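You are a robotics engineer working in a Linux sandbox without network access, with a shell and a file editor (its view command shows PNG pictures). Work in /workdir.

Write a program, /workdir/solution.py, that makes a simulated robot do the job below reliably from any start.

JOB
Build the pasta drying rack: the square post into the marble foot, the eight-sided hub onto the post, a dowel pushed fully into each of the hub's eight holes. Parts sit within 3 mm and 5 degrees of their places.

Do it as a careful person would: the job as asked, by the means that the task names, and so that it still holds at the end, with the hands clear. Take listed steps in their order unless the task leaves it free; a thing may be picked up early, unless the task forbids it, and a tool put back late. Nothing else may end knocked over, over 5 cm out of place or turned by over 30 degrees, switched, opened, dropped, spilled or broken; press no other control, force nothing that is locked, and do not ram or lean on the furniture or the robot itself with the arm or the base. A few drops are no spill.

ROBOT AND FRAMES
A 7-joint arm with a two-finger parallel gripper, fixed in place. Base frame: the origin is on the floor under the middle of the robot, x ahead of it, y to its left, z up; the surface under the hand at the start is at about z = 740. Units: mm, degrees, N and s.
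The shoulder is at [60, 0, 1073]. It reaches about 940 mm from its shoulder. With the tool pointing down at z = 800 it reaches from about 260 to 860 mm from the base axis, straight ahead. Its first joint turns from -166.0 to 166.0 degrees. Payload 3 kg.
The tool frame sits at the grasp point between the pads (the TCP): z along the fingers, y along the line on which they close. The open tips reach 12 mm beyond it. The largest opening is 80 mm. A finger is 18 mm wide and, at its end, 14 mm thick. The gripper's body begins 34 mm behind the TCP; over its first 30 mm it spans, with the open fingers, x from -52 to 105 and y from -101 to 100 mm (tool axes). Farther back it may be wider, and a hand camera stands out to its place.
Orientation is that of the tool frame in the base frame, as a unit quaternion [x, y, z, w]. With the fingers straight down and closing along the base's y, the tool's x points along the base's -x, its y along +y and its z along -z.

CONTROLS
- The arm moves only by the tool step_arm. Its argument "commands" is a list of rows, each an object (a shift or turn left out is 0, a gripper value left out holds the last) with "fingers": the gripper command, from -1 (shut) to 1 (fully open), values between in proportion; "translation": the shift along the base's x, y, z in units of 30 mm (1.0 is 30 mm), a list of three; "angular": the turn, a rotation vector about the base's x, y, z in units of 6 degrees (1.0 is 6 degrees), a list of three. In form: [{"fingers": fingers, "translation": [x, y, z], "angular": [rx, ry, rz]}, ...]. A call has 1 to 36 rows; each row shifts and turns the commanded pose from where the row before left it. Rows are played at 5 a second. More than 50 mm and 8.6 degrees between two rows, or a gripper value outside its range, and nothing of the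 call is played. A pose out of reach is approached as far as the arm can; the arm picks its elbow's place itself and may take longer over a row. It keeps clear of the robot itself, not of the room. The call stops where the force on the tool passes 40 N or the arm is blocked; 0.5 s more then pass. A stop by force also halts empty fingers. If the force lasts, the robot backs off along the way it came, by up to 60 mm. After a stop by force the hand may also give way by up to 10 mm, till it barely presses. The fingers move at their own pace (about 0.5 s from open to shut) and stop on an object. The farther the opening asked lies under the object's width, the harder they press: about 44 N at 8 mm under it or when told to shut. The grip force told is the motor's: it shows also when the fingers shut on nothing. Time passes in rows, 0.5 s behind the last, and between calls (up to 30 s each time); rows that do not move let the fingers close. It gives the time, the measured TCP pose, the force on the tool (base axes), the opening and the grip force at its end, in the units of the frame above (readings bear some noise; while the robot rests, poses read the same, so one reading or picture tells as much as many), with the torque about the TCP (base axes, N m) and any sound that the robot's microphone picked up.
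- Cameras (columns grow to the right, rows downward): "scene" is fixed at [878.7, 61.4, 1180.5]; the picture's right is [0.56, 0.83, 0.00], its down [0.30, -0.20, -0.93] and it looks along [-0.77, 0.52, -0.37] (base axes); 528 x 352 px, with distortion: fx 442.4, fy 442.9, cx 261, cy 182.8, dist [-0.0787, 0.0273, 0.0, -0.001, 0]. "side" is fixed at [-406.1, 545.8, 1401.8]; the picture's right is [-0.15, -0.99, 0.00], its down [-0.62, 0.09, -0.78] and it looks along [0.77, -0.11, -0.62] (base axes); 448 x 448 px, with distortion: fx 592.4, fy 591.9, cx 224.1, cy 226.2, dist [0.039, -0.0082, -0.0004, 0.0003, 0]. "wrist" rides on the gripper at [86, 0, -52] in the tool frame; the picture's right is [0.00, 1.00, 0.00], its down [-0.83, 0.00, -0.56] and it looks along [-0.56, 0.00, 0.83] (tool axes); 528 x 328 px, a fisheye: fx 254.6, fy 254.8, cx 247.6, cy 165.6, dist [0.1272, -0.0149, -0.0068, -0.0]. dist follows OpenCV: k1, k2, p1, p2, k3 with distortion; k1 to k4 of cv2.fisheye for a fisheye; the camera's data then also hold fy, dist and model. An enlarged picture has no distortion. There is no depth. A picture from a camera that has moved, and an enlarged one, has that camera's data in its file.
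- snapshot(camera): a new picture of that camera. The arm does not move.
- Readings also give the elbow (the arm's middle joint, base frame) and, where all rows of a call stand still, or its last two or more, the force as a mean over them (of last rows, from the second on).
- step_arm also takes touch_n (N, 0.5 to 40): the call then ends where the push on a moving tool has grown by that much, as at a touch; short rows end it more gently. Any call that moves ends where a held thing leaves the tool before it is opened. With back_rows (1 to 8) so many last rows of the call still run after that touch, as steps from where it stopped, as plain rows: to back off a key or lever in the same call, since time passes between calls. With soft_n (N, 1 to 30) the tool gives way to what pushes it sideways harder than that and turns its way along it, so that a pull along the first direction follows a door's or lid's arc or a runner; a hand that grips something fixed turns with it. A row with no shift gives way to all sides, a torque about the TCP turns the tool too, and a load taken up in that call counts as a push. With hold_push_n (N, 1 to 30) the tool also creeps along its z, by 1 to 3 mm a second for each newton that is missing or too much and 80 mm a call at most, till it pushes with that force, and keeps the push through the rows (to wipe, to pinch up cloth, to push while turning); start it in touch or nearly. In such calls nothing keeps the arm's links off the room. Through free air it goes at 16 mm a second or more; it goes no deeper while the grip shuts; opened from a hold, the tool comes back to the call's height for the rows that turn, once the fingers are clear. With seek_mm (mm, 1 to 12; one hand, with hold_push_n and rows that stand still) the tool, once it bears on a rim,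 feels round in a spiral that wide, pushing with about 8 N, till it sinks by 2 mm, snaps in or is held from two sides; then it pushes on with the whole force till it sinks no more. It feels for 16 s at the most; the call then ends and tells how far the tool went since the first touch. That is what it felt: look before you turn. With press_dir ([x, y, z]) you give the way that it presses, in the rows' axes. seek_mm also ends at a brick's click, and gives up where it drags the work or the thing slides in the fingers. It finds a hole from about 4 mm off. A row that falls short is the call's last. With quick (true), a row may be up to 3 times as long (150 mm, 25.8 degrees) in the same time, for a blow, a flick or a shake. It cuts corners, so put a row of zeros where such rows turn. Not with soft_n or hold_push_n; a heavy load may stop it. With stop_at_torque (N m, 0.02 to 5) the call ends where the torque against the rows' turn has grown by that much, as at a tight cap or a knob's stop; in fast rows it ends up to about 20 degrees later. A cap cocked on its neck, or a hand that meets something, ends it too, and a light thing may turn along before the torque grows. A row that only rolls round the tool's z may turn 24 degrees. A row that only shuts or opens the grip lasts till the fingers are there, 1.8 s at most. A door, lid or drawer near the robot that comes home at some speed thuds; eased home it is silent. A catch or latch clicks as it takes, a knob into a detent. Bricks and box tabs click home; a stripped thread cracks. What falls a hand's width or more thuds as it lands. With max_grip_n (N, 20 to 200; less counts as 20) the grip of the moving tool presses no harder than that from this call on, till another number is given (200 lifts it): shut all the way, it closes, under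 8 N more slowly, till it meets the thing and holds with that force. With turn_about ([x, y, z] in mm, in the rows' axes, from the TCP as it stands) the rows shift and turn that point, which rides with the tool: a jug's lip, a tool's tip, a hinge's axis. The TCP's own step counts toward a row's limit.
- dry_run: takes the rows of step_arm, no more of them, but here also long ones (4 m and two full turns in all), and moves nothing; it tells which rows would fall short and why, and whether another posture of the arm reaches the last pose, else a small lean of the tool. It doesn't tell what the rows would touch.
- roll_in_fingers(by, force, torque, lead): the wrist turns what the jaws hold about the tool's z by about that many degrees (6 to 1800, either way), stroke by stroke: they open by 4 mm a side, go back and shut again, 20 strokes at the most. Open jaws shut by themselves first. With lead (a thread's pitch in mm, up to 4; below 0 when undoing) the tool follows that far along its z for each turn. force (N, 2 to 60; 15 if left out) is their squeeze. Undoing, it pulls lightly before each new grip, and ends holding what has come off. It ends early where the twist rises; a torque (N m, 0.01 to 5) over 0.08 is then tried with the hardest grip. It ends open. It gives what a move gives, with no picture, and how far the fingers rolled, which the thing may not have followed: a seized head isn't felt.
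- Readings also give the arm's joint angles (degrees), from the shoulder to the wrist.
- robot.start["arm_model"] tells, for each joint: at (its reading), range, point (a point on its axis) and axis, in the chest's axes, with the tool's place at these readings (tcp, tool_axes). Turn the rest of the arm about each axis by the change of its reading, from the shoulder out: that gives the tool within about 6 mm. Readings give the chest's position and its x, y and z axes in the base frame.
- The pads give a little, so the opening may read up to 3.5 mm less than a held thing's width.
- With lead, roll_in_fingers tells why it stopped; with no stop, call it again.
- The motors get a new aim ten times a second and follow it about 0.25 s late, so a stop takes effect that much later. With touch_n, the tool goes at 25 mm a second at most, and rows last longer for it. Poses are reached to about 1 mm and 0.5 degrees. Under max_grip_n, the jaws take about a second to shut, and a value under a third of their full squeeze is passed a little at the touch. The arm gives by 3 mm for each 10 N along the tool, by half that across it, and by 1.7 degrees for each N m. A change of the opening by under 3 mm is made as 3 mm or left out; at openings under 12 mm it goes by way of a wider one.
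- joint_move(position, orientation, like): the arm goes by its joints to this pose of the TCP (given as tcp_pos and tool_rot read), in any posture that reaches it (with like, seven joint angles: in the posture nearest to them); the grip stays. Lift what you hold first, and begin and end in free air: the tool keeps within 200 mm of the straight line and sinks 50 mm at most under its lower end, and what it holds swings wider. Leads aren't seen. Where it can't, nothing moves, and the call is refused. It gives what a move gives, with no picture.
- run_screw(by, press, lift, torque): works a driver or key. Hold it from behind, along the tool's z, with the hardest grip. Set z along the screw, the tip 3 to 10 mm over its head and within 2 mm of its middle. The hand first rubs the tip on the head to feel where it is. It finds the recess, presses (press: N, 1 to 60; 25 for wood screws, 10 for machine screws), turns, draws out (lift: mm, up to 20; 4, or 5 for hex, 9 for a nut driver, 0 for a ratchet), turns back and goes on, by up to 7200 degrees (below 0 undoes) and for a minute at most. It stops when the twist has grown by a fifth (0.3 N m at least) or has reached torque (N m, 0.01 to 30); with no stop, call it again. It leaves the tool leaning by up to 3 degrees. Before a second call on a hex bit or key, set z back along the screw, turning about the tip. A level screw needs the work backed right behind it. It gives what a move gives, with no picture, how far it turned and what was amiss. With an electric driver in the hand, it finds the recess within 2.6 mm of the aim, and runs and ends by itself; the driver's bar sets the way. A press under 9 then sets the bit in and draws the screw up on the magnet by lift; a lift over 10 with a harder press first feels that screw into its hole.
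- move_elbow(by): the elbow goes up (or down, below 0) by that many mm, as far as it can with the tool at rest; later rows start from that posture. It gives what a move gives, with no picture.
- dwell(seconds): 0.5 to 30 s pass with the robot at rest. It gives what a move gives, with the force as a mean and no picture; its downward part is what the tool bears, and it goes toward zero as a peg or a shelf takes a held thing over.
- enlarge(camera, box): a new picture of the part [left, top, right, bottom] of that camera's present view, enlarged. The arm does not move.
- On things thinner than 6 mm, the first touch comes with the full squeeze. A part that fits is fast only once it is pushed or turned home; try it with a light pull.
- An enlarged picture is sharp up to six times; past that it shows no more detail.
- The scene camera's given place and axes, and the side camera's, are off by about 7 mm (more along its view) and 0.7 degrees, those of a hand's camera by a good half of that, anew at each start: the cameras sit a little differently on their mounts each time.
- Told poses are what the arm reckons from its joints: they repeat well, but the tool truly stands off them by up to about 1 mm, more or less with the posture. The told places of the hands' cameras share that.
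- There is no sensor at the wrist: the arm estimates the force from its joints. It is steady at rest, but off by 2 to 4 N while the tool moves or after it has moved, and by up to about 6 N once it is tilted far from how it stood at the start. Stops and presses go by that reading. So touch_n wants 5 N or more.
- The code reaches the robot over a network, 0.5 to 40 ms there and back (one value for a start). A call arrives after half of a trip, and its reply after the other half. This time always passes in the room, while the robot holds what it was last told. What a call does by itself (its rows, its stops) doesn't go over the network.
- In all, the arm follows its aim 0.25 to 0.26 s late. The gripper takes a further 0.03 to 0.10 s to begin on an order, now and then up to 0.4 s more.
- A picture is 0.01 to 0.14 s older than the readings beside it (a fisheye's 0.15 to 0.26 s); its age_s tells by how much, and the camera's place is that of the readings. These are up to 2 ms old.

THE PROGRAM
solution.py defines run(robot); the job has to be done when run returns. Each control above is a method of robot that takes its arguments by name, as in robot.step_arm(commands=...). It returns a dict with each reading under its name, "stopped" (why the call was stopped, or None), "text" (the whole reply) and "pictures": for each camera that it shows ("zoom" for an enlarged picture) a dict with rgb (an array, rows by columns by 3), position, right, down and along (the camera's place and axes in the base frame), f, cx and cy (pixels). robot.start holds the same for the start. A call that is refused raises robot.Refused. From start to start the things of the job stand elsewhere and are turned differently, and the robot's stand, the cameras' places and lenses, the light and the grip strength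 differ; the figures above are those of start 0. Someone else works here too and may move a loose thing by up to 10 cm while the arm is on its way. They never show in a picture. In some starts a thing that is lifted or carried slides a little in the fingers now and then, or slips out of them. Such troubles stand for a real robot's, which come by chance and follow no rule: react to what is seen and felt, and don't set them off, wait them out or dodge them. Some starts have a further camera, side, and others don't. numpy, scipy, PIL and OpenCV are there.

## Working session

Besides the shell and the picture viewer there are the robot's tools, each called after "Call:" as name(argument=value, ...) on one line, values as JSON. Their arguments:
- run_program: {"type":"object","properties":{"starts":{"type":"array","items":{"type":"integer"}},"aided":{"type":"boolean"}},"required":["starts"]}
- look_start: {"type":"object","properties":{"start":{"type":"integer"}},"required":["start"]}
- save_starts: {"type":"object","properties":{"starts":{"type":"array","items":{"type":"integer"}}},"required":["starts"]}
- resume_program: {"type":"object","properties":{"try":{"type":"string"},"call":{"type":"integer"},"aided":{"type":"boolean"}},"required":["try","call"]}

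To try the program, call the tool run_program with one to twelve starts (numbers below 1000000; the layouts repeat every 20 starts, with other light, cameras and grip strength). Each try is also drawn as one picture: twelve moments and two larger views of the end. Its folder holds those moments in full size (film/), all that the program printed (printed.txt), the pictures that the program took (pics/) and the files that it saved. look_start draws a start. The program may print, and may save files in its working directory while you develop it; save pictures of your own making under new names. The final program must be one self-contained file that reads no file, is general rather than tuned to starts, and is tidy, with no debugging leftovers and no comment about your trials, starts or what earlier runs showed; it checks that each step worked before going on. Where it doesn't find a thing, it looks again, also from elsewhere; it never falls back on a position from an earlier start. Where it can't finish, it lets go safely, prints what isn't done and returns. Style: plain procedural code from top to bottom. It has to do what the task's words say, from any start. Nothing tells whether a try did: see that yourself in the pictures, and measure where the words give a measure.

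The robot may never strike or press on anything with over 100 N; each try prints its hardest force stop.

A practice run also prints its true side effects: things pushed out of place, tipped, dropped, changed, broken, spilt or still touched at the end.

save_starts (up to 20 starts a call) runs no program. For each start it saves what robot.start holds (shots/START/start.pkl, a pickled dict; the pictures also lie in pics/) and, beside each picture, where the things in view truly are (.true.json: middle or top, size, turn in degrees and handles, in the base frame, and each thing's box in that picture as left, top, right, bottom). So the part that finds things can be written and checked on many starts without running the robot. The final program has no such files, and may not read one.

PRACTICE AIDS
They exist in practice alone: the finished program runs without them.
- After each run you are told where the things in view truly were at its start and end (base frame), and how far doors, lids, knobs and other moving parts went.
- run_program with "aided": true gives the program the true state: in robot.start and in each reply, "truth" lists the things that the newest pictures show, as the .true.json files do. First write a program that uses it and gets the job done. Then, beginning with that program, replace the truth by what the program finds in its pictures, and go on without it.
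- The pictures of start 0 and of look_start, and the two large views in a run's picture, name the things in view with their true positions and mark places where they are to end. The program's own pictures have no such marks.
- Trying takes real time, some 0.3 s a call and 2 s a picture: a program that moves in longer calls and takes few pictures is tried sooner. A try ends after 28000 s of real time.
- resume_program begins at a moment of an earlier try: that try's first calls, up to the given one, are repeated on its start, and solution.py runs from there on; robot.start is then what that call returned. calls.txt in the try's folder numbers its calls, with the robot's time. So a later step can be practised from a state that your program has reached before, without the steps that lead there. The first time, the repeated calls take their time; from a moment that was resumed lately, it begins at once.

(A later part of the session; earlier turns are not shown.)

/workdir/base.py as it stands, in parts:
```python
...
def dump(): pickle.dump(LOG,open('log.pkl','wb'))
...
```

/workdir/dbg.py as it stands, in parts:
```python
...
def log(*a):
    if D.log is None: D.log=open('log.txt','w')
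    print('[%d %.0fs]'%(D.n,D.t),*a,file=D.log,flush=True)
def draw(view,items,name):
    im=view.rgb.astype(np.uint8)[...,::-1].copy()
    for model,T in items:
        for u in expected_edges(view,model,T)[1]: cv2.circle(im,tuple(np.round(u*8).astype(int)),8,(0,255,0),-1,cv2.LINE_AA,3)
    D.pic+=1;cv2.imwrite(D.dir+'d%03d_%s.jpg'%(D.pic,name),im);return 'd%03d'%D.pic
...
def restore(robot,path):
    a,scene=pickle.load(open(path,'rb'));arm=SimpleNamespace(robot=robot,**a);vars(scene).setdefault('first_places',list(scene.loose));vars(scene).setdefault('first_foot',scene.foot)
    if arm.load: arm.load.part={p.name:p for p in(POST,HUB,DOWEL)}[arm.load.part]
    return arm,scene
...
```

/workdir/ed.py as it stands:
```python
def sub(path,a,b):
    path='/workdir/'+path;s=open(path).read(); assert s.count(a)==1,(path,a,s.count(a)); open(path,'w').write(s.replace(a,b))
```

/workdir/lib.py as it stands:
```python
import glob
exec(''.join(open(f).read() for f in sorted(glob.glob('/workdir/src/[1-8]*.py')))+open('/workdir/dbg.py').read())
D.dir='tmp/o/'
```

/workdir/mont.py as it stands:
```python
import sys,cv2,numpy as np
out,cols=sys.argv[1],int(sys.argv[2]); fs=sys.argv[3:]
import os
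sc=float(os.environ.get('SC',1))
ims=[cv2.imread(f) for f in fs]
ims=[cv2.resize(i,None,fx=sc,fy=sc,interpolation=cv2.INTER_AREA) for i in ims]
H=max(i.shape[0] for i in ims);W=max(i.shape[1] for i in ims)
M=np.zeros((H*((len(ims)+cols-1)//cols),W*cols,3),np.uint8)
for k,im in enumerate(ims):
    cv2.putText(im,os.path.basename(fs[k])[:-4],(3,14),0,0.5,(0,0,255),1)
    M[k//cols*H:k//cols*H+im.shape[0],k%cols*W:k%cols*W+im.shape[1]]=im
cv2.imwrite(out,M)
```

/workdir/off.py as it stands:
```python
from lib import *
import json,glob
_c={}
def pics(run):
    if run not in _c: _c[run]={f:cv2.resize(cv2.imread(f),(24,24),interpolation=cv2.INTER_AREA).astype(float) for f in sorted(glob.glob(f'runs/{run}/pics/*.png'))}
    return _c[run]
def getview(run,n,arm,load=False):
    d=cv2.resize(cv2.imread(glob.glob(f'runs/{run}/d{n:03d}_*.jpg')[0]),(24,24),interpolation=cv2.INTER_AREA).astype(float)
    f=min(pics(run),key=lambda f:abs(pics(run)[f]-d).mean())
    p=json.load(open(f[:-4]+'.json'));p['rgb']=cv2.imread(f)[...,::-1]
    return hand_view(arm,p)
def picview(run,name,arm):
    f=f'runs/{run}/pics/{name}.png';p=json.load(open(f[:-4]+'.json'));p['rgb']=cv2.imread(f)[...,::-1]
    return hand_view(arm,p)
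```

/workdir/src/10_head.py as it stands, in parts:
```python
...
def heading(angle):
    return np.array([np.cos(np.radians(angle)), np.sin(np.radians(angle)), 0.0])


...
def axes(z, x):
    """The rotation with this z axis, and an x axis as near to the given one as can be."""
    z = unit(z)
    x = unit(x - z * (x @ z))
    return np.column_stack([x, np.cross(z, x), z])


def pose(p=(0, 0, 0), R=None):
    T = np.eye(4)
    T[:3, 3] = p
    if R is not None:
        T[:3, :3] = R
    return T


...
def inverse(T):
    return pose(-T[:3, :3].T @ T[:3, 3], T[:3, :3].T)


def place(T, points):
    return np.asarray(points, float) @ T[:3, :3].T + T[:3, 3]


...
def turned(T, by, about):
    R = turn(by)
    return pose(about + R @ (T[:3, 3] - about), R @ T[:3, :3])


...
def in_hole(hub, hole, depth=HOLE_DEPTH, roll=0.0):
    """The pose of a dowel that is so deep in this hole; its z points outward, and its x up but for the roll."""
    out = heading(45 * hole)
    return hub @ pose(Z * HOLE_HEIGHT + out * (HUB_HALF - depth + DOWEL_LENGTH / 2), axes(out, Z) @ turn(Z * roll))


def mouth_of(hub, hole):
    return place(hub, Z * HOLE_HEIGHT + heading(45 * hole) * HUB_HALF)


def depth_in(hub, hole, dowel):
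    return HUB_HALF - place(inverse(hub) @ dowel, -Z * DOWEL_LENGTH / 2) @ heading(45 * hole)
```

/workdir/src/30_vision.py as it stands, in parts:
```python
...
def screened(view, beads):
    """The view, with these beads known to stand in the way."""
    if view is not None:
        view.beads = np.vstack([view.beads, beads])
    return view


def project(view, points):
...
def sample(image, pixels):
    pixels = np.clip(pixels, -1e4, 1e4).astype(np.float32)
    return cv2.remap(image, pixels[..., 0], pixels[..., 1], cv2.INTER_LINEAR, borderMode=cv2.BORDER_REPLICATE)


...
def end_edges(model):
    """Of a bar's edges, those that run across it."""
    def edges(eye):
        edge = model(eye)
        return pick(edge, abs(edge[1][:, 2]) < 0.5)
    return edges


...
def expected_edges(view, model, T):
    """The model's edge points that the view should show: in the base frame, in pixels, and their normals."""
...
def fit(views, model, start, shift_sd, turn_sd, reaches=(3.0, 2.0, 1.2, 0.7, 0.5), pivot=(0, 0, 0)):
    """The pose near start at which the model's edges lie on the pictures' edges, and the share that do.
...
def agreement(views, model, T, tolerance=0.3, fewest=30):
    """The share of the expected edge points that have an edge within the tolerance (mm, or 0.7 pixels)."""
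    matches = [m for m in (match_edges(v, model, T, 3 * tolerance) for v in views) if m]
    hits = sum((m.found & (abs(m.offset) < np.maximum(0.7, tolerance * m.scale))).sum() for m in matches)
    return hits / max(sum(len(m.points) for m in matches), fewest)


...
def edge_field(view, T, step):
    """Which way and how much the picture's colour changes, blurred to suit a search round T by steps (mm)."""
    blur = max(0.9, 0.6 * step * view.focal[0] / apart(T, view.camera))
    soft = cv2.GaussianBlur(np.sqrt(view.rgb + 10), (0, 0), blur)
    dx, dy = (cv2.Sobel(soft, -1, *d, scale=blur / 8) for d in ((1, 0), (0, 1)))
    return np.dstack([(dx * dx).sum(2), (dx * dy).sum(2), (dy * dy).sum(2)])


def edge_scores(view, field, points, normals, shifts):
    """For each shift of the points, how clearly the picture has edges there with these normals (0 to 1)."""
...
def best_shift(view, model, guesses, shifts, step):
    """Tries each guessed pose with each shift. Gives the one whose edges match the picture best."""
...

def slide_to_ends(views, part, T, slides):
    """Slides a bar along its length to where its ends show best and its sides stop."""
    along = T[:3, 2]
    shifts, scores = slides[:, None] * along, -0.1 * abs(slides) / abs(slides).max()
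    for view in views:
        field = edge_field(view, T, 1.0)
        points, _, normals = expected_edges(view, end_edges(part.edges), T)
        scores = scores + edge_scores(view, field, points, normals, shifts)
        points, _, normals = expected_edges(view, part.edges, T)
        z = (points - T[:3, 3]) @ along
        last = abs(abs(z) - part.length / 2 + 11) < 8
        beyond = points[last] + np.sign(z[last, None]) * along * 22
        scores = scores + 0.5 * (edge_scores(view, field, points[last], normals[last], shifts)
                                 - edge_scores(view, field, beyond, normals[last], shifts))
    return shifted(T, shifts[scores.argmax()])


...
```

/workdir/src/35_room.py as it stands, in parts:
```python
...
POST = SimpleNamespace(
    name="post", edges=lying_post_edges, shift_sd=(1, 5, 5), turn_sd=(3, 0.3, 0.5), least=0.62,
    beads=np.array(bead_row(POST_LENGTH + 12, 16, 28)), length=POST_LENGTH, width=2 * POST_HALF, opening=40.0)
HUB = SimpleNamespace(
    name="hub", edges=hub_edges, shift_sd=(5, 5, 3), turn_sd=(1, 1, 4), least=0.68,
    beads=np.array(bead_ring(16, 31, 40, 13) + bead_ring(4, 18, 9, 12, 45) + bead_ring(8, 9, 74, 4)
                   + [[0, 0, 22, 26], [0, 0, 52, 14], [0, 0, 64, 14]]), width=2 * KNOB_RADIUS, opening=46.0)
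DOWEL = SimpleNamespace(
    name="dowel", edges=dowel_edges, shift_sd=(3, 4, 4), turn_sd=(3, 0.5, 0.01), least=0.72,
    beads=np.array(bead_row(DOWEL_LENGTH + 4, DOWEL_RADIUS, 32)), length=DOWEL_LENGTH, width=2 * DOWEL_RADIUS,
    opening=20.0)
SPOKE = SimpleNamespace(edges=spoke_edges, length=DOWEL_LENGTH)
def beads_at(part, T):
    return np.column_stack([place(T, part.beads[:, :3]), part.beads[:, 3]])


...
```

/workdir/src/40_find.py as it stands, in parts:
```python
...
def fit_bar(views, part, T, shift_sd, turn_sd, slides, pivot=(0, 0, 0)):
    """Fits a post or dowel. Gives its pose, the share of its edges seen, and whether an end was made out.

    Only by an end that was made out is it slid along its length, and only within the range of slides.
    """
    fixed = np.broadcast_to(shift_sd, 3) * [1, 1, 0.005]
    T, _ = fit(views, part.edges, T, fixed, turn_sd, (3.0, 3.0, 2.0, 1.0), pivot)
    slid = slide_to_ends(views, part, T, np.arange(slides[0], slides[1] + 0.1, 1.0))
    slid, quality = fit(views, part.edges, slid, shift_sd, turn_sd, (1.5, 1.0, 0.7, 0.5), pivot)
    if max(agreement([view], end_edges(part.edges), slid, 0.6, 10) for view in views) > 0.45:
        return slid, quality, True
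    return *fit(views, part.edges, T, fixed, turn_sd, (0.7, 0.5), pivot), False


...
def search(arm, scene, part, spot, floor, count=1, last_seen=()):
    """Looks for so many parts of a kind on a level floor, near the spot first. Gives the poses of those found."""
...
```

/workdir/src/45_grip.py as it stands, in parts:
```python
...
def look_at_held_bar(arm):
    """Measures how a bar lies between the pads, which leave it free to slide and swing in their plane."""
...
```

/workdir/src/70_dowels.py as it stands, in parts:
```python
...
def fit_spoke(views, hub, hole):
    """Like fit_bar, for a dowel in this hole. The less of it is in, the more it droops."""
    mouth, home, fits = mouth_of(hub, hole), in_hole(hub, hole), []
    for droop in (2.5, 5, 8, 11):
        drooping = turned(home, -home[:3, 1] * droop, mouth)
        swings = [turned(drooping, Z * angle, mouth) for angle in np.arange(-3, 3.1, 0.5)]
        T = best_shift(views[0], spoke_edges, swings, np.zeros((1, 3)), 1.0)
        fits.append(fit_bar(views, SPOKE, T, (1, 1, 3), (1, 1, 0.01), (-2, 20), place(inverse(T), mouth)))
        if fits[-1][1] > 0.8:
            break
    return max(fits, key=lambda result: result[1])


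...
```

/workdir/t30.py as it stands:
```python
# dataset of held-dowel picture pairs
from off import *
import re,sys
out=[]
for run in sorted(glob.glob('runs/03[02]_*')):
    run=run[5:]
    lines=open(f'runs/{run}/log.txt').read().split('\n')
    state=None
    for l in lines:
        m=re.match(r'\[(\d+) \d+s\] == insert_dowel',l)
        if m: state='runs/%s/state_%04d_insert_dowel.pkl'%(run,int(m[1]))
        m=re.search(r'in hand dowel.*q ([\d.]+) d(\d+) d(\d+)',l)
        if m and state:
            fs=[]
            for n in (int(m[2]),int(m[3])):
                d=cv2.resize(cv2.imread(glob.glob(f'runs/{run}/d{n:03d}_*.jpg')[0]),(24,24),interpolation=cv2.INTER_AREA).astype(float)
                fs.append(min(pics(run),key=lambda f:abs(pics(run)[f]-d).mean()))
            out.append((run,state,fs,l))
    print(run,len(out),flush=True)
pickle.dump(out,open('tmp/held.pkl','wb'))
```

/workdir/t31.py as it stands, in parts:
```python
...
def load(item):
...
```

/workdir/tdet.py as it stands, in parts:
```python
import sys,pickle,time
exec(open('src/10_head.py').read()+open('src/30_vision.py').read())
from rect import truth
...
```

```bash
cd /workdir; cat > t37.py <<'EOF'
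from off import *
run='033_start78'
arm,scene=restore(None,f'runs/{run}/state_0062_stand_post.pkl');h0=arm.load.held
for pair in ((23,24),(26,27),(28,29),(32,33),(34,35),(44,45)):
    views=[getview(run,n,arm) for n in pair]
    for v in views: v.beads=v.beads[:0]
    arm.tcp=views[0].tcp
    before, gripped = arm.tcp @ h0, Z * inverse(h0)[2, 3]
    out=[]
    for by in (0,3,-3,6,-6,10,-10):
        T=turned(before, arm.tcp[:3, 1] * by, place(before, gripped))
        T,q,e=fit_bar(views, POST, T, (4, 0.5, 4), (0.5, 4, POST.turn_sd[2]), (-15, 15), gripped)
        h=inverse(arm.tcp)@T;t=place(h,Z*120)
        out.append('(%.1f %.1f g%.1f q%.2f)'%(t[1],t[2],place(h,gripped)[2],q))
    print(pair,*out)
EOF
python3 t37.py; SC=0.7 python3 mont.py tmp/m.jpg 4 runs/033_start78/d0{23,24,26,27,30,31,25}_*.jpg runs/033_start68/d090_*.jpg runs/033_start68/d091_*.jpg runs/033_start54/d{228,229,230}_*.jpg
```

```text
(23, 24) (1.1 38.1 g16.9 q0.91) (1.1 38.1 g16.9 q0.91) (1.1 38.1 g16.9 q0.92) (1.1 38.1 g16.9 q0.91) (1.1 38.1 g16.9 q0.91) (1.1 38.1 g16.9 q0.91) (-1.3 28.0 g14.4 q0.70)
(26, 27) (0.5 33.9 g17.4 q0.93) (0.5 33.9 g17.4 q0.93) (0.5 33.9 g17.4 q0.93) (0.5 33.9 g17.4 q0.92) (0.5 33.9 g17.4 q0.92) (1.5 46.0 g14.6 q0.26) (0.5 33.9 g17.4 q0.93)
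(28, 29) (-0.8 28.6 g17.4 q0.97) (-0.8 28.6 g17.4 q0.96) (-0.8 28.6 g17.4 q0.96) (1.3 38.1 g16.9 q0.54) (-0.8 28.6 g17.4 q0.96) (2.6 43.5 g15.4 q0.52) (2.3 16.8 g14.8 q0.81)
(32, 33) (-0.0 28.9 g17.3 q0.97) (-0.0 28.9 g17.3 q0.97) (-0.0 28.9 g17.3 q0.97) (-0.0 28.9 g17.3 q0.96) (-0.0 28.9 g17.3 q0.97) (2.2 39.5 g15.3 q0.54) (-0.0 28.9 g17.4 q0.97)
(34, 35) (0.9 26.6 g16.8 q0.94) (0.9 26.6 g16.8 q0.94) (0.9 26.6 g16.8 q0.94) (0.9 26.6 g16.8 q0.94) (0.9 26.6 g16.8 q0.94) (2.6 40.3 g15.5 q0.44) (0.9 26.6 g16.8 q0.94)
(44, 45) (0.7 28.0 g18.9 q0.99) (0.7 28.0 g18.9 q0.99) (0.7 28.0 g18.9 q0.99) (0.7 28.0 g18.9 q0.99) (0.7 28.0 g18.9 q0.98) (1.9 52.1 g14.3 q0.26) (0.7 28.1 g18.9 q0.98)
```

View /workdir/tmp/m.jpg

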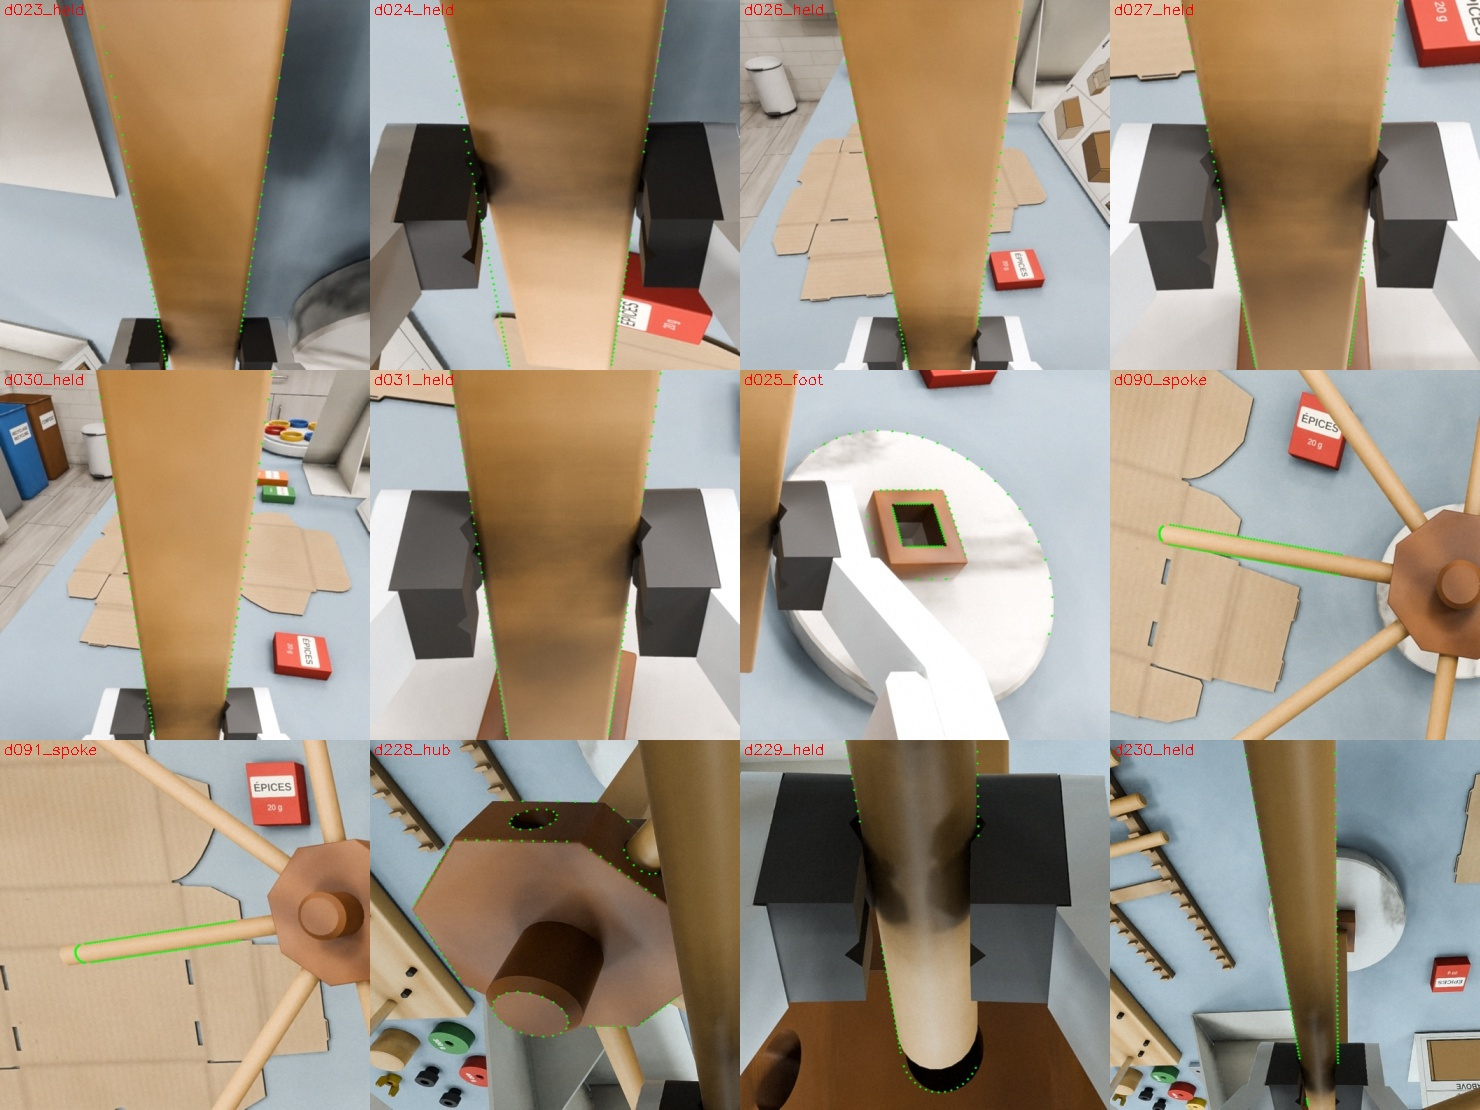

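```bash
cd /workdir; sed -i 's/03\[02\]_/03[023]_/' t30.py; python3 t30.py | tail -1; cat > tmp/variants.py <<'EOF'
def cur(arm,views):
    g=globals();import lib
    lib.load_views=lambda *a:views
    lib.look_at_held_bar(arm)
    return agreement(views,dowel_edges,arm.tcp@arm.load.held,0.6)
def shades(view,T):
    pts=place(T,[-Z*(80-d) for d in (-3,0,2,4,8,14,20)])
    out=[]
    for lift in (0,):
        out.append(np.log(sample(view.smooth,project(view,pts)[None])[0].mean(1)+15))
    return out[0]
EOF
cat > t38.py <<'EOF'
from t31 import *
rows=[]
for k,item in enumerate(data):
    if k%2!=int(sys.argv[1]): continue
    arm,views=load(item);h0=arm.load.held
    q=cur(arm,views);T=arm.tcp@arm.load.held
    v=min(views,key=lambda v:np.linalg.norm(project(v,place(T,-Z*80))-v.size/2)/v.size.max()) if 0 else views[0]
    s=shades(v,T);d=place(arm.load.held,-Z*80)-place(h0,-Z*80)
    rows.append((k,d,s))
pickle.dump(rows,open('tmp/rows%s.pkl'%sys.argv[1],'wb'))
EOF
(python3 t38.py 0 & python3 t38.py 1; wait); python3 - <<'EOF'
import pickle,numpy as np
np.set_printoptions(precision=2,suppress=True,linewidth=200)
data=pickle.load(open('/workdir/tmp/held.pkl','rb'))
rows=sum((pickle.load(open('/workdir/tmp/rows%d.pkl'%i,'rb')) for i in (0,1)),[])
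S=np.array([r[2]-r[2][-2] for r in rows]);print(len(S));print(np.percentile(S,[1,10,50,90,99],axis=0))
for k,d,s in rows:
    if abs(s[1:-2]-s[-2]).max()>0.35 or abs(d[0])>3.5: print(k,data[k][0],data[k][3][-9:],d,s-s[-2])
EOF
```

```text
033_start78 270
270
[[-0.6  -0.87 -0.67 -0.28 -0.03  0.   -0.34]
 [ 0.02 -0.64 -0.19 -0.02  0.    0.   -0.13]
 [ 0.08  0.05  0.05  0.04  0.03  0.   -0.05]
 [ 0.22  0.16  0.13  0.12  0.08  0.   -0.01]
 [ 0.35  0.3   0.28  0.27  0.2   0.    0.01]]
0 030_start40 d055 d056 [ 0.2  -0.47  0.7 ] [ 0.31 -0.63 -0.11 -0.08  0.07  0.   -0.06]
22 030_start43 d041 d042 [-0.34 -0.34  1.06] [ 0.03 -0.91 -0.23 -0.15  0.03  0.   -0.03]
38 030_start45 d059 d060 [ 0.02 -0.99  1.36] [ 0.03 -0.84 -0.2  -0.06  0.02  0.   -0.06]
62 030_start48 d048 d049 [ 0.97 -0.77  0.6 ] [ 0.16 -0.87 -0.62 -0.22  0.02  0.   -0.04]
76 032_start49 d038 d039 [0.03 0.07 1.11] [ 0.21 -0.69 -0.3  -0.07  0.03  0.   -0.05]
118 032_start54 d095 d096 [-0.59 -0.64  1.63] [ 0.14 -0.82 -0.22  0.02  0.03  0.   -0.05]
128 032_start55 d046 d047 [-3.88 -0.54  1.92] [-0.59 -0.6  -0.   -0.01  0.12  0.    0.01]
154 032_start58 d046 d047 [ 0.64 -0.92  1.27] [ 0.21 -0.63 -0.31 -0.06 -0.02  0.   -0.08]
164 032_start59 d117 d118 [-1.43 -0.88  0.93] [-0.5  -0.53 -0.49 -0.12 -0.    0.    0.03]
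174 033_start54 d229 d230 [-5.22 -0.12 -1.11] [-0.01  0.01  0.01  0.03  0.01  0.   -0.01]
176 033_start54 d235 d236 [-9.44  0.63 -3.4 ] [-2.52 -2.55 -2.6  -1.87 -0.03  0.   -0.03]
180 033_start54 d253 d254 [-4.23 -0.13 -2.34] [ 0.03  0.03  0.02  0.03  0.02  0.   -0.03]
182 033_start60 d082 d083 [0.46 0.   0.05] [ 0.23 -0.54 -0.09  0.06  0.08  0.   -0.08]
192 033_start61 d143 d144 [-0.89  0.56 -2.82] [ 0.32 -0.72 -0.68 -0.2  -0.03  0.   -0.07]
198 033_start62 d040 d041 [-0.29  0.81 -0.38] [ 0.25 -0.58 -0.23 -0.08  0.02  0.   -0.08]
230 033_start66 d064 d065 [ 0.21 -0.53  0.44] [ 0.09 -0.87 -0.2   0.02  0.02  0.   -0.04]
238 033_start67 d176 d177 [ 0.76 -0.08  0.7 ] [ 0.05 -0.77 -0.17  0.03  0.03  0.   -0.04]
246 033_start68 d048 d049 [ 0.46 -0.33  0.75] [ 0.05 -0.77 -0.3  -0.02  0.    0.   -0.03]
256 033_start69 d055 d056 [-2.85 -0.76  0.2 ] [-0.73 -0.79 -0.17 -0.19  0.02  0.   -0.01]
9 030_start41 d047 d048 [0.18 0.38 0.  ] [ 0.5  -0.71 -0.71 -0.24 -0.    0.    0.01]
15 030_start42 d042 d043 [ 0.11 -0.73  0.05] [ 0.2  -0.83 -0.35 -0.23 -0.    0.   -0.06]
31 030_start44 d062 d063 [-0.05  0.32  0.83] [ 0.03 -0.7  -0.23 -0.01 -0.    0.   -0.02]
45 030_start46 d063 d064 [ 0.31 -0.6  -0.5 ] [ 0.12 -0.74 -0.12 -0.08  0.03  0.   -0.05]
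53 030_start47 d060 d061 [-0.13 -0.74  0.82] [ 0.17 -0.88 -0.47 -0.2   0.03  0.   -0.04]
69 030_start49 d044 d045 [0.26 0.09 0.56] [ 0.39 -0.69 -0.22 -0.19  0.03  0.   -0.05]
77 032_start49 d043 d044 [-0.06  0.19  1.25] [-0.32 -0.39 -0.44 -0.45 -0.03  0.   -0.03]
83 032_start50 d058 d059 [-0.37  0.73  1.42] [ 0.08 -0.61 -0.14  0.03  0.03  0.   -0.05]
91 032_start51 d041 d042 [ 0.66 -0.8   0.07] [ 0.27 -0.75 -0.17  0.06  0.05  0.   -0.08]
99 032_start52 d056 d057 [-0.06 -0.25  0.05] [ 0.34 -0.63 -0.31 -0.07 -0.02  0.   -0.03]
107 032_start53 d047 d048 [ 0.05  0.6  -0.55] [-0.46 -0.51 -0.52 -0.36  0.01  0.    0.04]
137 032_start56 d082 d083 [-0.23  1.01 -1.63] [ 0.1  -0.8  -0.29 -0.19  0.04  0.   -0.04]
145 032_start57 d065 d066 [-0.41  0.34  0.38] [ 0.1  -0.71 -0.19  0.04  0.03  0.   -0.05]
163 032_start59 d112 d113 [ 0.47 -0.74  0.61] [ 0.1  -0.86 -0.21 -0.16  0.    0.   -0.03]
171 033_start54 d096 d097 [ 0.23 -0.82 -0.01] [ 0.15 -0.84 -0.12  0.04  0.03  0.   -0.05]
175 033_start54 d232 d233 [-5.3   0.2  -2.33] [-0.03 -0.01 -0.01  0.    0.02  0.   -0.01]
193 033_start61 d145 d146 [-0.81  0.62 -3.12] [ 0.31 -0.7  -0.65 -0.19 -0.03  0.   -0.05]
205 033_start63 d060 d061 [-0.57  0.1   1.25] [ 0.06 -0.79 -0.22 -0.01  0.04  0.   -0.04]
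215 033_start64 d080 d081 [-0.46  0.71 -0.37] [ 0.11 -0.69 -0.22 -0.2   0.01  0.   -0.03]
223 033_start65 d062 d063 [-0.04 -0.35  0.24] [ 0.15 -0.84 -0.17 -0.07  0.02  0.   -0.06]
255 033_start69 d052 d053 [-1.17 -0.7   0.1 ] [-0.64 -0.6  -0.63 -0.12  0.01  0.   -0.01]
261 033_start78 d057 d058 [0.01 0.93 0.97] [ 0.   -0.7  -0.67 -0.22  0.01  0.   -0.04]
```

```bash
cd /workdir; cat > tmp/e.py <<'EOF'
from ed import sub
sub('src/30_vision.py','''def slide_to_ends(views, part, T, slides):
    """Slides a bar along its length to where its ends show best and its sides stop."""''','''def darkness(view, points, inward, shifts):
    """For each shift of a bar's end points, the share that have a dark gap, not wood, just inside them."""
    if len(points) == 0:
        return 0
    near, far = (sample(view.smooth, project(view, points + inward * d + shifts[:, None])).mean(2) for d in (2, 14))
    return (3 * near < far).mean(1)


def slide_to_ends(views, part, T, slides):
    """Slides a bar along its length to where its ends show best and its sides stop."""''')
sub('src/30_vision.py','''        scores = scores + edge_scores(view, field, points, normals, shifts)
        points, _, normals = expected_edges(view, part.edges, T)''','''        inward = np.sign((T[:3, 3] - points) @ along)[:, None] * along
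        scores = scores + edge_scores(view, field, points, normals, shifts) - darkness(view, points, inward, shifts)
        points, _, normals = expected_edges(view, part.edges, T)''')
EOF
PYTHONPATH=$PYTHONPATH:. python3 tmp/e.py; cp tmp/rows0.pkl tmp/old0.pkl; cp tmp/rows1.pkl tmp/old1.pkl; (python3 t38.py 0 & python3 t38.py 1; wait); cat > t39.py <<'EOF'
import pickle,numpy as np
np.set_printoptions(precision=2,suppress=True,linewidth=200)
data=pickle.load(open('/workdir/tmp/held.pkl','rb'))
rows,old=(sum((pickle.load(open('/workdir/tmp/%s%d.pkl'%(n,i),'rb')) for i in (0,1)),[]) for n in ('rows','old'))
for (k,d,s),(_,o,_) in zip(rows,old):
    if abs(d-o).max()>0.7 or abs(d[0])>3.5: print(k,data[k][0],data[k][3][-9:],'old',o,'new',d)
EOF
python3 t39.py
```

```text
54 030_start47 d065 d066 old [ 1.39 -0.51  0.05] new [ 3.76 -0.58 -0.87]
128 032_start55 d046 d047 old [-3.88 -0.54  1.92] new [-3.88 -0.54  1.92]
172 033_start54 d136 d137 old [-2.92  0.15 -3.13] new [ 6.26 -0.17 -3.38]
174 033_start54 d229 d230 old [-5.22 -0.12 -1.11] new [ 4.33 -0.26 -2.15]
176 033_start54 d235 d236 old [-9.44  0.63 -3.4 ] new [-14.99   0.26  -1.28]
180 033_start54 d253 d254 old [-4.23 -0.13 -2.34] new [ 6.5  -0.33 -3.15]
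7 030_start40 d090 d091 old [-0.94 -0.5  -0.41] new [ 2.56 -0.36 -1.79]
125 032_start54 d129 d130 old [ 1.58 -0.5  -3.38] new [-0.4  -0.63 -2.56]
175 033_start54 d232 d233 old [-5.3   0.2  -2.33] new [ 5.6  -0.15 -2.84]
181 033_start54 d256 d257 old [ 2.16 -0.56 -3.86] new [ 4.63 -0.37 -4.93]
231 033_start66 d069 d070 old [-0.31 -0.74  0.47] new [ 1.04 -0.74 -0.14]
265 033_start78 d077 d078 old [ 0.98  0.58 -2.91] new [ 2.11  0.63 -3.36]
```

```bash
cd /workdir; cat > t40.py <<'EOF'
from t31 import *
import os
os.system('rm -f tmp/o/*')
for k in map(int,sys.argv[1:]):
    arm,views=load(data[k]);h0=arm.load.held;q=cur(arm,views);T=arm.tcp@arm.load.held
    print(k,(place(arm.load.held,-Z*80)-place(h0,-Z*80)).round(1),'q %.2f'%q,draw(views[0],[(dowel_edges,T)],str(k)))
EOF
python3 t40.py 54 7 172 174 175 176 180 181; SC=0.7 python3 mont.py tmp/m.jpg 4 tmp/o/*.jpg
```

```text
54 [ 3.8 -0.6 -0.9] q 0.99 d001
7 [ 2.6 -0.4 -1.8] q 0.94 d002
172 [ 6.3 -0.2 -3.4] q 1.00 d003
174 [ 4.3 -0.3 -2.2] q 0.99 d004
175 [ 5.6 -0.1 -2.8] q 0.99 d005
176 [-15.    0.3  -1.3] q 0.97 d006
180 [ 6.5 -0.3 -3.2] q 0.98 d007
181 [ 4.6 -0.4 -4.9] q 0.99 d008
```

View /workdir/tmp/m.jpg

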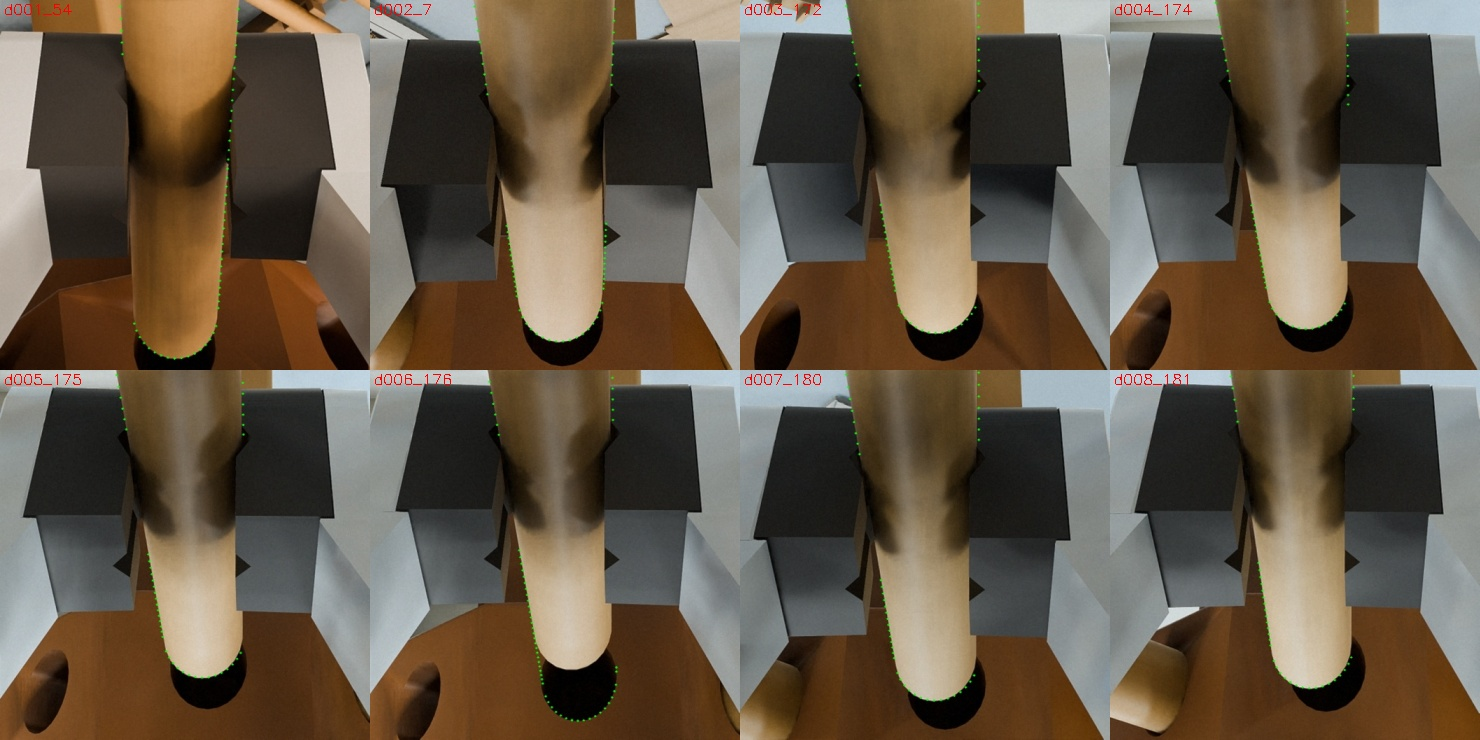

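```bash
cd /workdir; cat > tmp/e.py <<'EOF'
from ed import sub
sub('src/30_vision.py','''    near, far = (sample(view.smooth, project(view, points + inward * d + shifts[:, None])).mean(2) for d in (2, 14))
    return (3 * near < far).mean(1)
''','''    shades = [sample(view.smooth, project(view, points + inward * d + shifts[:, None])).mean(2) for d in (2, 14, 26)]
    return (3 * shades[0] < np.max(shades, axis=0)).mean(1)
''')
EOF
PYTHONPATH=$PYTHONPATH:. python3 tmp/e.py; (python3 t38.py 0 & python3 t38.py 1; wait); python3 t39.py
cat > t41.py <<'EOF'
# spoke fits for the last inspections
from off import *
import re,sys
out=[]
runs=[r[5:] for r in sorted(glob.glob('runs/03[023]_*'))]
for run in runs[int(sys.argv[1])::2]:
    L=open(f'runs/{run}/log.txt').read().split('\n');state=None;hub=None
    for l in L:
        m=re.match(r'\[(\d+) \d+s\] == inspect_rack',l)
        if m: state='runs/%s/state_%04d_inspect_rack.pkl'%(run,int(m[1]))
        m=re.search(r'locate hub \[(.*?)\] z\[(.*?)\] x(\S+)',l)
        if m: hub=pose([float(x) for x in m[1].split()],axes(np.array([float(x) for x in m[2].split(',')]),heading(float(m[3]))))
        m=re.search(r'spoke (\d) depth (\S+) droop (\S+) end (\d) q (\S+) d(\d+) d(\d+)',l)
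        if m and state and float(m[5])>0.4:
            arm,scene=restore(None,state)
            if int(m[1]) not in scene.filled: continue
            views=[screened(getview(run,int(n),arm),beads_at(HUB,hub)) for n in (m[6],m[7])]
            hole=int(m[1]);mouth,home,fits=mouth_of(hub,hole),in_hole(hub,hole),[]
            for droop in (2.5,5,8,11):
                drooping = turned(home, -home[:3, 1] * droop, mouth)
                swings = [turned(drooping, Z * angle, mouth) for angle in np.arange(-3, 3.1, 0.5)]
                T = best_shift(views[0], spoke_edges, swings, np.zeros((1, 3)), 1.0)
                T,q,e=fit_bar(views, SPOKE, T, (1, 1, 3), (1, 1, 0.01), (-2, 20), place(inverse(T), mouth))
                fits.append((depth_in(hub,hole,T),-np.degrees(T[2,2]),q,*[agreement([v],end_edges(spoke_edges),T,0.6,10) for v in views]))
            out.append((run,hole,m[6],float(m[2]),np.array(fits)))
pickle.dump(out,open('tmp/spokes%s.pkl'%sys.argv[1],'wb'))
EOF
(python3 t41.py 0 & python3 t41.py 1; wait); python3 - <<'EOF'
import pickle,numpy as np
np.set_printoptions(precision=2,suppress=True,linewidth=220)
R=sum((pickle.load(open('/workdir/tmp/spokes%d.pkl'%i,'rb')) for i in (0,1)),[])
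print(len(R))
for run,hole,n,d,f in R:
    if d<20.3 or f[0,0]<20.3: print(run,hole,n,d,*f)
EOF
```

```text
54 030_start47 d065 d066 old [ 1.39 -0.51  0.05] new [ 3.76 -0.58 -0.87]
128 032_start55 d046 d047 old [-3.88 -0.54  1.92] new [-3.88 -0.54  1.92]
172 033_start54 d136 d137 old [-2.92  0.15 -3.13] new [ 6.26 -0.17 -3.38]
174 033_start54 d229 d230 old [-5.22 -0.12 -1.11] new [ 4.33 -0.26 -2.15]
176 033_start54 d235 d236 old [-9.44  0.63 -3.4 ] new [-16.15   0.21  -0.85]
180 033_start54 d253 d254 old [-4.23 -0.13 -2.34] new [ 6.5  -0.33 -3.15]
7 030_start40 d090 d091 old [-0.94 -0.5  -0.41] new [ 2.56 -0.36 -1.79]
37 030_start44 d092 d093 old [ 2.02  0.27 -0.78] new [ 0.77  0.28 -0.27]
125 032_start54 d129 d130 old [ 1.58 -0.5  -3.38] new [-0.4  -0.63 -2.56]
175 033_start54 d232 d233 old [-5.3   0.2  -2.33] new [ 5.6  -0.15 -2.84]
181 033_start54 d256 d257 old [ 2.16 -0.56 -3.86] new [ 4.63 -0.37 -4.93]
231 033_start66 d069 d070 old [-0.31 -0.74  0.47] new [ 1.04 -0.74 -0.14]
265 033_start78 d077 d078 old [ 0.98  0.58 -2.91] new [ 2.11  0.63 -3.36]
359
030_start46 2 106 19.4 [19.35  2.94  0.9   0.    0.71] [20.84  3.87  0.92  0.82  0.18] [18.69  6.06  0.93  0.71  0.47] [11.99 10.42  0.69  0.65  0.41]
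032_start49 3 083 19.7 [19.72  2.17  0.92  0.    0.82] [21.28  2.24  0.93  1.    0.  ] [17.9   5.85  0.66  1.    0.06] [10.91 10.51  0.52  0.94  0.06]
033_start62 0 079 18.9 [18.89  3.05  1.    1.    1.  ] [18.88  3.07  1.    1.    1.  ] [16.13  5.84  0.69  1.    0.06] [ 6.24 11.12  0.49  0.94  0.  ]
033_start68 4 090 10.8 [21.99  2.65  0.73  1.    0.41] [18.48  5.35  0.75  1.    0.47] [14.01  8.38  0.74  1.    0.47] [11.16 10.14  0.76  1.    0.35]
030_start47 3 105 20.2 [20.3   2.16  0.91  0.06  0.76] [20.12  2.38  0.91  0.06  0.71] [21.21  3.5   0.93  0.76  0.29] [13.31  9.97  0.6   0.65  0.06]
032_start54 3 165 19.8 [19.82  2.6   0.79  0.    0.71] [19.51  2.88  0.78  0.    0.71] [17.56  6.87  0.6   0.82  0.18] [13.19  9.75  0.54  0.71  0.12]
032_start54 3 371 19.4 [19.99  2.42  0.75  0.    0.71] [19.61  2.72  0.76  0.    0.71] [17.56  6.87  0.62  0.88  0.24] [11.82 10.19  0.51  0.71  0.06]
033_start67 1 217 20.1 [20.07  2.98  0.91  1.    0.94] [20.01  3.03  0.91  1.    0.94] [16.23  6.49  0.7   1.    0.12] [ 7.47 11.07  0.46  0.88  0.12]
```

```bash
cd /workdir; cat > t42.py <<'EOF'
from t31 import *
import lib
arm,views=load(data[176]);h0=arm.load.held;part=DOWEL
before, gripped = arm.tcp @ h0, Z * inverse(h0)[2, 3]
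print(place(h0,-Z*80))
for by in (0,3,-3,6,-6,10,-10):
    T=turned(before, arm.tcp[:3, 1] * by, place(before, gripped))
    T1,_=fit(views,part.edges,T,(4,0.5,0.02),(0.5,4,0.01),(3.,3.,2.,1.),gripped)
    S=slide_to_ends(views,part,T1,np.arange(-15,15.1))
    T2,q,e=fit_bar(views, part, T, (4, 0.5, 4), (0.5, 4, part.turn_sd[2]), (-15, 15), gripped)
    print(by,[place(inverse(arm.tcp)@x,-Z*80).round(1) for x in (T1,S,T2)],round(q,2),e)
    if by==0:
        v=views[0];sl=np.arange(-15,15.1,2);sh=sl[:,None]*T1[:3,2]
        p,_,n=expected_edges(v,end_edges(part.edges),T1);inw=np.sign((T1[:3,3]-p)@T1[:3,2])[:,None]*T1[:3,2]
        print(edge_scores(v,edge_field(v,T1,1.0),p,n,sh),darkness(v,p,inw,sh),sep='\n')
EOF
python3 t42.py
```

```text
[-53.1    0.    13.71]
0 [array([-53.2,  -0.5,  13.4]), array([-53.2,  -0.5,  13.4]), array([-53.4,  -0.6,  13.5])] 0.83 True
[0.17 0.09 0.03 0.03 0.27 0.52 0.73 0.89 0.97 0.94 0.8  0.49 0.28 0.23 0.21 0.19]
[1.   0.94 0.94 0.94 0.88 0.88 0.75 0.   0.   0.   0.   0.   0.   0.   0.   0.  ]
3 [array([-53.1,  -0.5,  13.4]), array([-53.1,  -0.5,  13.4]), array([-53.3,  -0.6,  13.5])] 0.83 True
-3 [array([-53.2,  -0.5,  13.4]), array([-53.2,  -0.5,  13.4]), array([-53.3,  -0.6,  13.5])] 0.83 True
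6 [array([-53.1,  -0.5,  13.4]), array([-53.1,  -0.5,  13.4]), array([-53.3,  -0.6,  13.4])] 0.83 True
-6 [array([-53.6,   1. ,   6.8]), array([-61.6,   1.1,   7.4]), array([-63.3,   0.5,  11. ])] 0.91 True
10 [array([-52.1,  -1.8,  17.8]), array([-66.9,  -1.9,  20.5]), array([-69.3,  -1.9,  20.8])] 0.91 True
-10 [array([-53.4,   0.9,   6.7]), array([-56.4,   1. ,   6.9]), array([-59.2,   0.8,   9. ])] 0.95 True
```

```bash
cd /workdir; cat > tmp/e.py <<'EOF'
from ed import sub
sub('src/30_vision.py','''def darkness(view, points, inward, shifts):
    """For each shift of a bar's end points, the share that have a dark gap, not wood, just inside them."""
    if len(points) == 0:
        return 0
''','''def darkness(view, part, T, shifts=np.zeros((1, 3))):
    """For each shift of a bar, the share of its ends' points that have a dark gap just inside them instead of wood."""
    points = expected_edges(view, end_edges(part.edges), T)[0]
    if len(points) == 0:
        return np.zeros(len(shifts))
    inward = np.sign((T[:3, 3] - points) @ T[:3, 2])[:, None] * T[:3, 2]
''')
sub('src/30_vision.py','''        inward = np.sign((T[:3, 3] - points) @ along)[:, None] * along
        scores = scores + edge_scores(view, field, points, normals, shifts) - darkness(view, points, inward, shifts)
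''','''        scores = scores + edge_scores(view, field, points, normals, shifts) - darkness(view, part, T, shifts)
''')
sub('src/40_find.py','''    if max(agreement([view], end_edges(part.edges), slid, 0.6, 10) for view in views) > 0.45:
''','''    if any(agreement([view], end_edges(part.edges), slid, 0.6, 10) > 0.45 and darkness(view, part, slid)[0] < 0.6
           for view in views):
''')
sub('src/70_dowels.py','''    """Like fit_bar, for a dowel in this hole. The less of it is in, the more it droops."""''','''    """Like fit_bar, for a dowel in this hole. The less of it is in, the more it droops; in doubt it droops little."""''')
sub('src/70_dowels.py','''    return max(fits, key=lambda result: result[1])
''','''    return max(fits, key=lambda result: result[1] + 0.6 * result[0][2, 2])
''')
EOF
PYTHONPATH=$PYTHONPATH:. python3 tmp/e.py; awk 'length>120{print FILENAME": "FNR}' src/*.py; (python3 t38.py 0 & python3 t38.py 1; wait); python3 t39.py; (python3 t31.py cur 5 2 > tmp/a0.txt &  python3 t31.py cur 5 0 > tmp/a1.txt; wait); cat tmp/a0.txt tmp/a1.txt
```

```text
54 030_start47 d065 d066 old [ 1.39 -0.51  0.05] new [ 3.76 -0.58 -0.87]
128 032_start55 d046 d047 old [-3.88 -0.54  1.92] new [-3.88 -0.54  1.92]
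172 033_start54 d136 d137 old [-2.92  0.15 -3.13] new [ 6.26 -0.17 -3.38]
174 033_start54 d229 d230 old [-5.22 -0.12 -1.11] new [ 4.33 -0.26 -2.15]
176 033_start54 d235 d236 old [-9.44  0.63 -3.4 ] new [-0.18 -0.55 -0.27]
180 033_start54 d253 d254 old [-4.23 -0.13 -2.34] new [ 6.5  -0.33 -3.15]
7 030_start40 d090 d091 old [-0.94 -0.5  -0.41] new [ 2.56 -0.36 -1.79]
37 030_start44 d092 d093 old [ 2.02  0.27 -0.78] new [ 0.77  0.28 -0.27]
125 032_start54 d129 d130 old [ 1.58 -0.5  -3.38] new [-0.4  -0.63 -2.56]
175 033_start54 d232 d233 old [-5.3   0.2  -2.33] new [ 5.6  -0.15 -2.84]
181 033_start54 d256 d257 old [ 2.16 -0.56 -3.86] new [ 4.63 -0.37 -4.93]
231 033_start66 d069 d070 old [-0.31 -0.74  0.47] new [ 1.04 -0.74 -0.14]
265 033_start78 d077 d078 old [ 0.98  0.58 -2.91] new [ 2.11  0.63 -3.36]
cur 033_start54 _0296 [[-7.1, -0.2, 0.3, 1.0], [-13.7, 0.3, 0.2, 1.0], [-15.6, 0.5, 0.1, 1.0], [-15.3, 0.5, 0.1, 1.0]]
cur 033_start54 _0563 [[-3.1, -0.6, 1.2, 0.9], [14.5, -1.9, 1.7, 0.9], [-2.6, -0.6, 1.2, 0.8], [-2.6, -0.6, 1.2, 0.8]]
cur along sd 2.28 max 15.6; y sd 0.63; spread along 1.03 y 0.06 perp 0.05; q 0.96; t 0.98
cur 033_start54 _0296 [[-7.1, -0.2, 0.3, 1.0], [-15.6, 0.5, 0.1, 1.0], [-7.2, -0.2, 0.3, 1.0], [-7.0, -0.2, 0.3, 1.0]]
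cur 033_start54 _0522 [[-2.8, -0.6, 0.2, 0.8], [-4.1, -0.5, 0.2, 0.9], [16.1, -2.0, 0.5, 0.9], [-4.1, -0.5, 0.2, 0.9]]
cur 033_start54 _0563 [[-4.8, -0.3, 0.1, 1.0], [-8.1, -0.0, -0.0, 1.0], [-4.9, -0.3, 0.1, 1.0], [-4.9, -0.3, 0.1, 1.0]]
cur 033_start54 _0563 [[-6.3, -0.1, 0.1, 1.0], [-14.3, 0.5, -0.0, 1.0], [-14.7, 0.5, -0.0, 1.0], [-6.4, -0.1, 0.1, 1.0]]
cur 033_start54 _0563 [[0.1, -0.6, 0.3, 0.8], [-4.9, -0.2, 0.1, 1.0], [-6.8, -0.1, 0.0, 1.0], [-6.6, -0.1, 0.1, 1.0]]
cur 033_start54 _0563 [[-3.1, -0.6, 1.2, 0.9], [14.6, -1.9, 1.7, 0.9], [-4.5, -0.5, 1.1, 0.9], [14.6, -1.9, 1.7, 0.9]]
cur 033_start54 _0652 [[-0.8, -0.7, 0.4, 0.8], [0.3, -0.8, 0.4, 0.8], [-0.6, -0.7, 0.4, 0.8], [15.6, -1.9, 0.8, 0.9]]
cur 033_start54 _0691 [[-2.4, -0.5, 1.7, 0.8], [-2.5, -0.5, 1.7, 0.8], [16.3, -1.9, 2.2, 0.9], [-2.4, -0.5, 1.7, 0.8]]
cur 033_start54 _0732 [[-7.2, -0.3, -0.0, 1.0], [-4.1, -0.5, 0.1, 1.0], [-3.8, -0.6, 0.1, 1.0], [-7.2, -0.3, -0.0, 1.0]]
cur 033_start54 _0732 [[-6.3, -0.4, 2.4, 1.0], [-8.6, -0.2, 2.3, 1.0], [-7.0, -0.4, 2.4, 1.0], [-8.6, -0.2, 2.3, 1.0]]
cur along sd 3.24 max 16.3; y sd 0.61; spread along 2.02 y 0.14 perp 0.09; q 0.96; t 0.95
```

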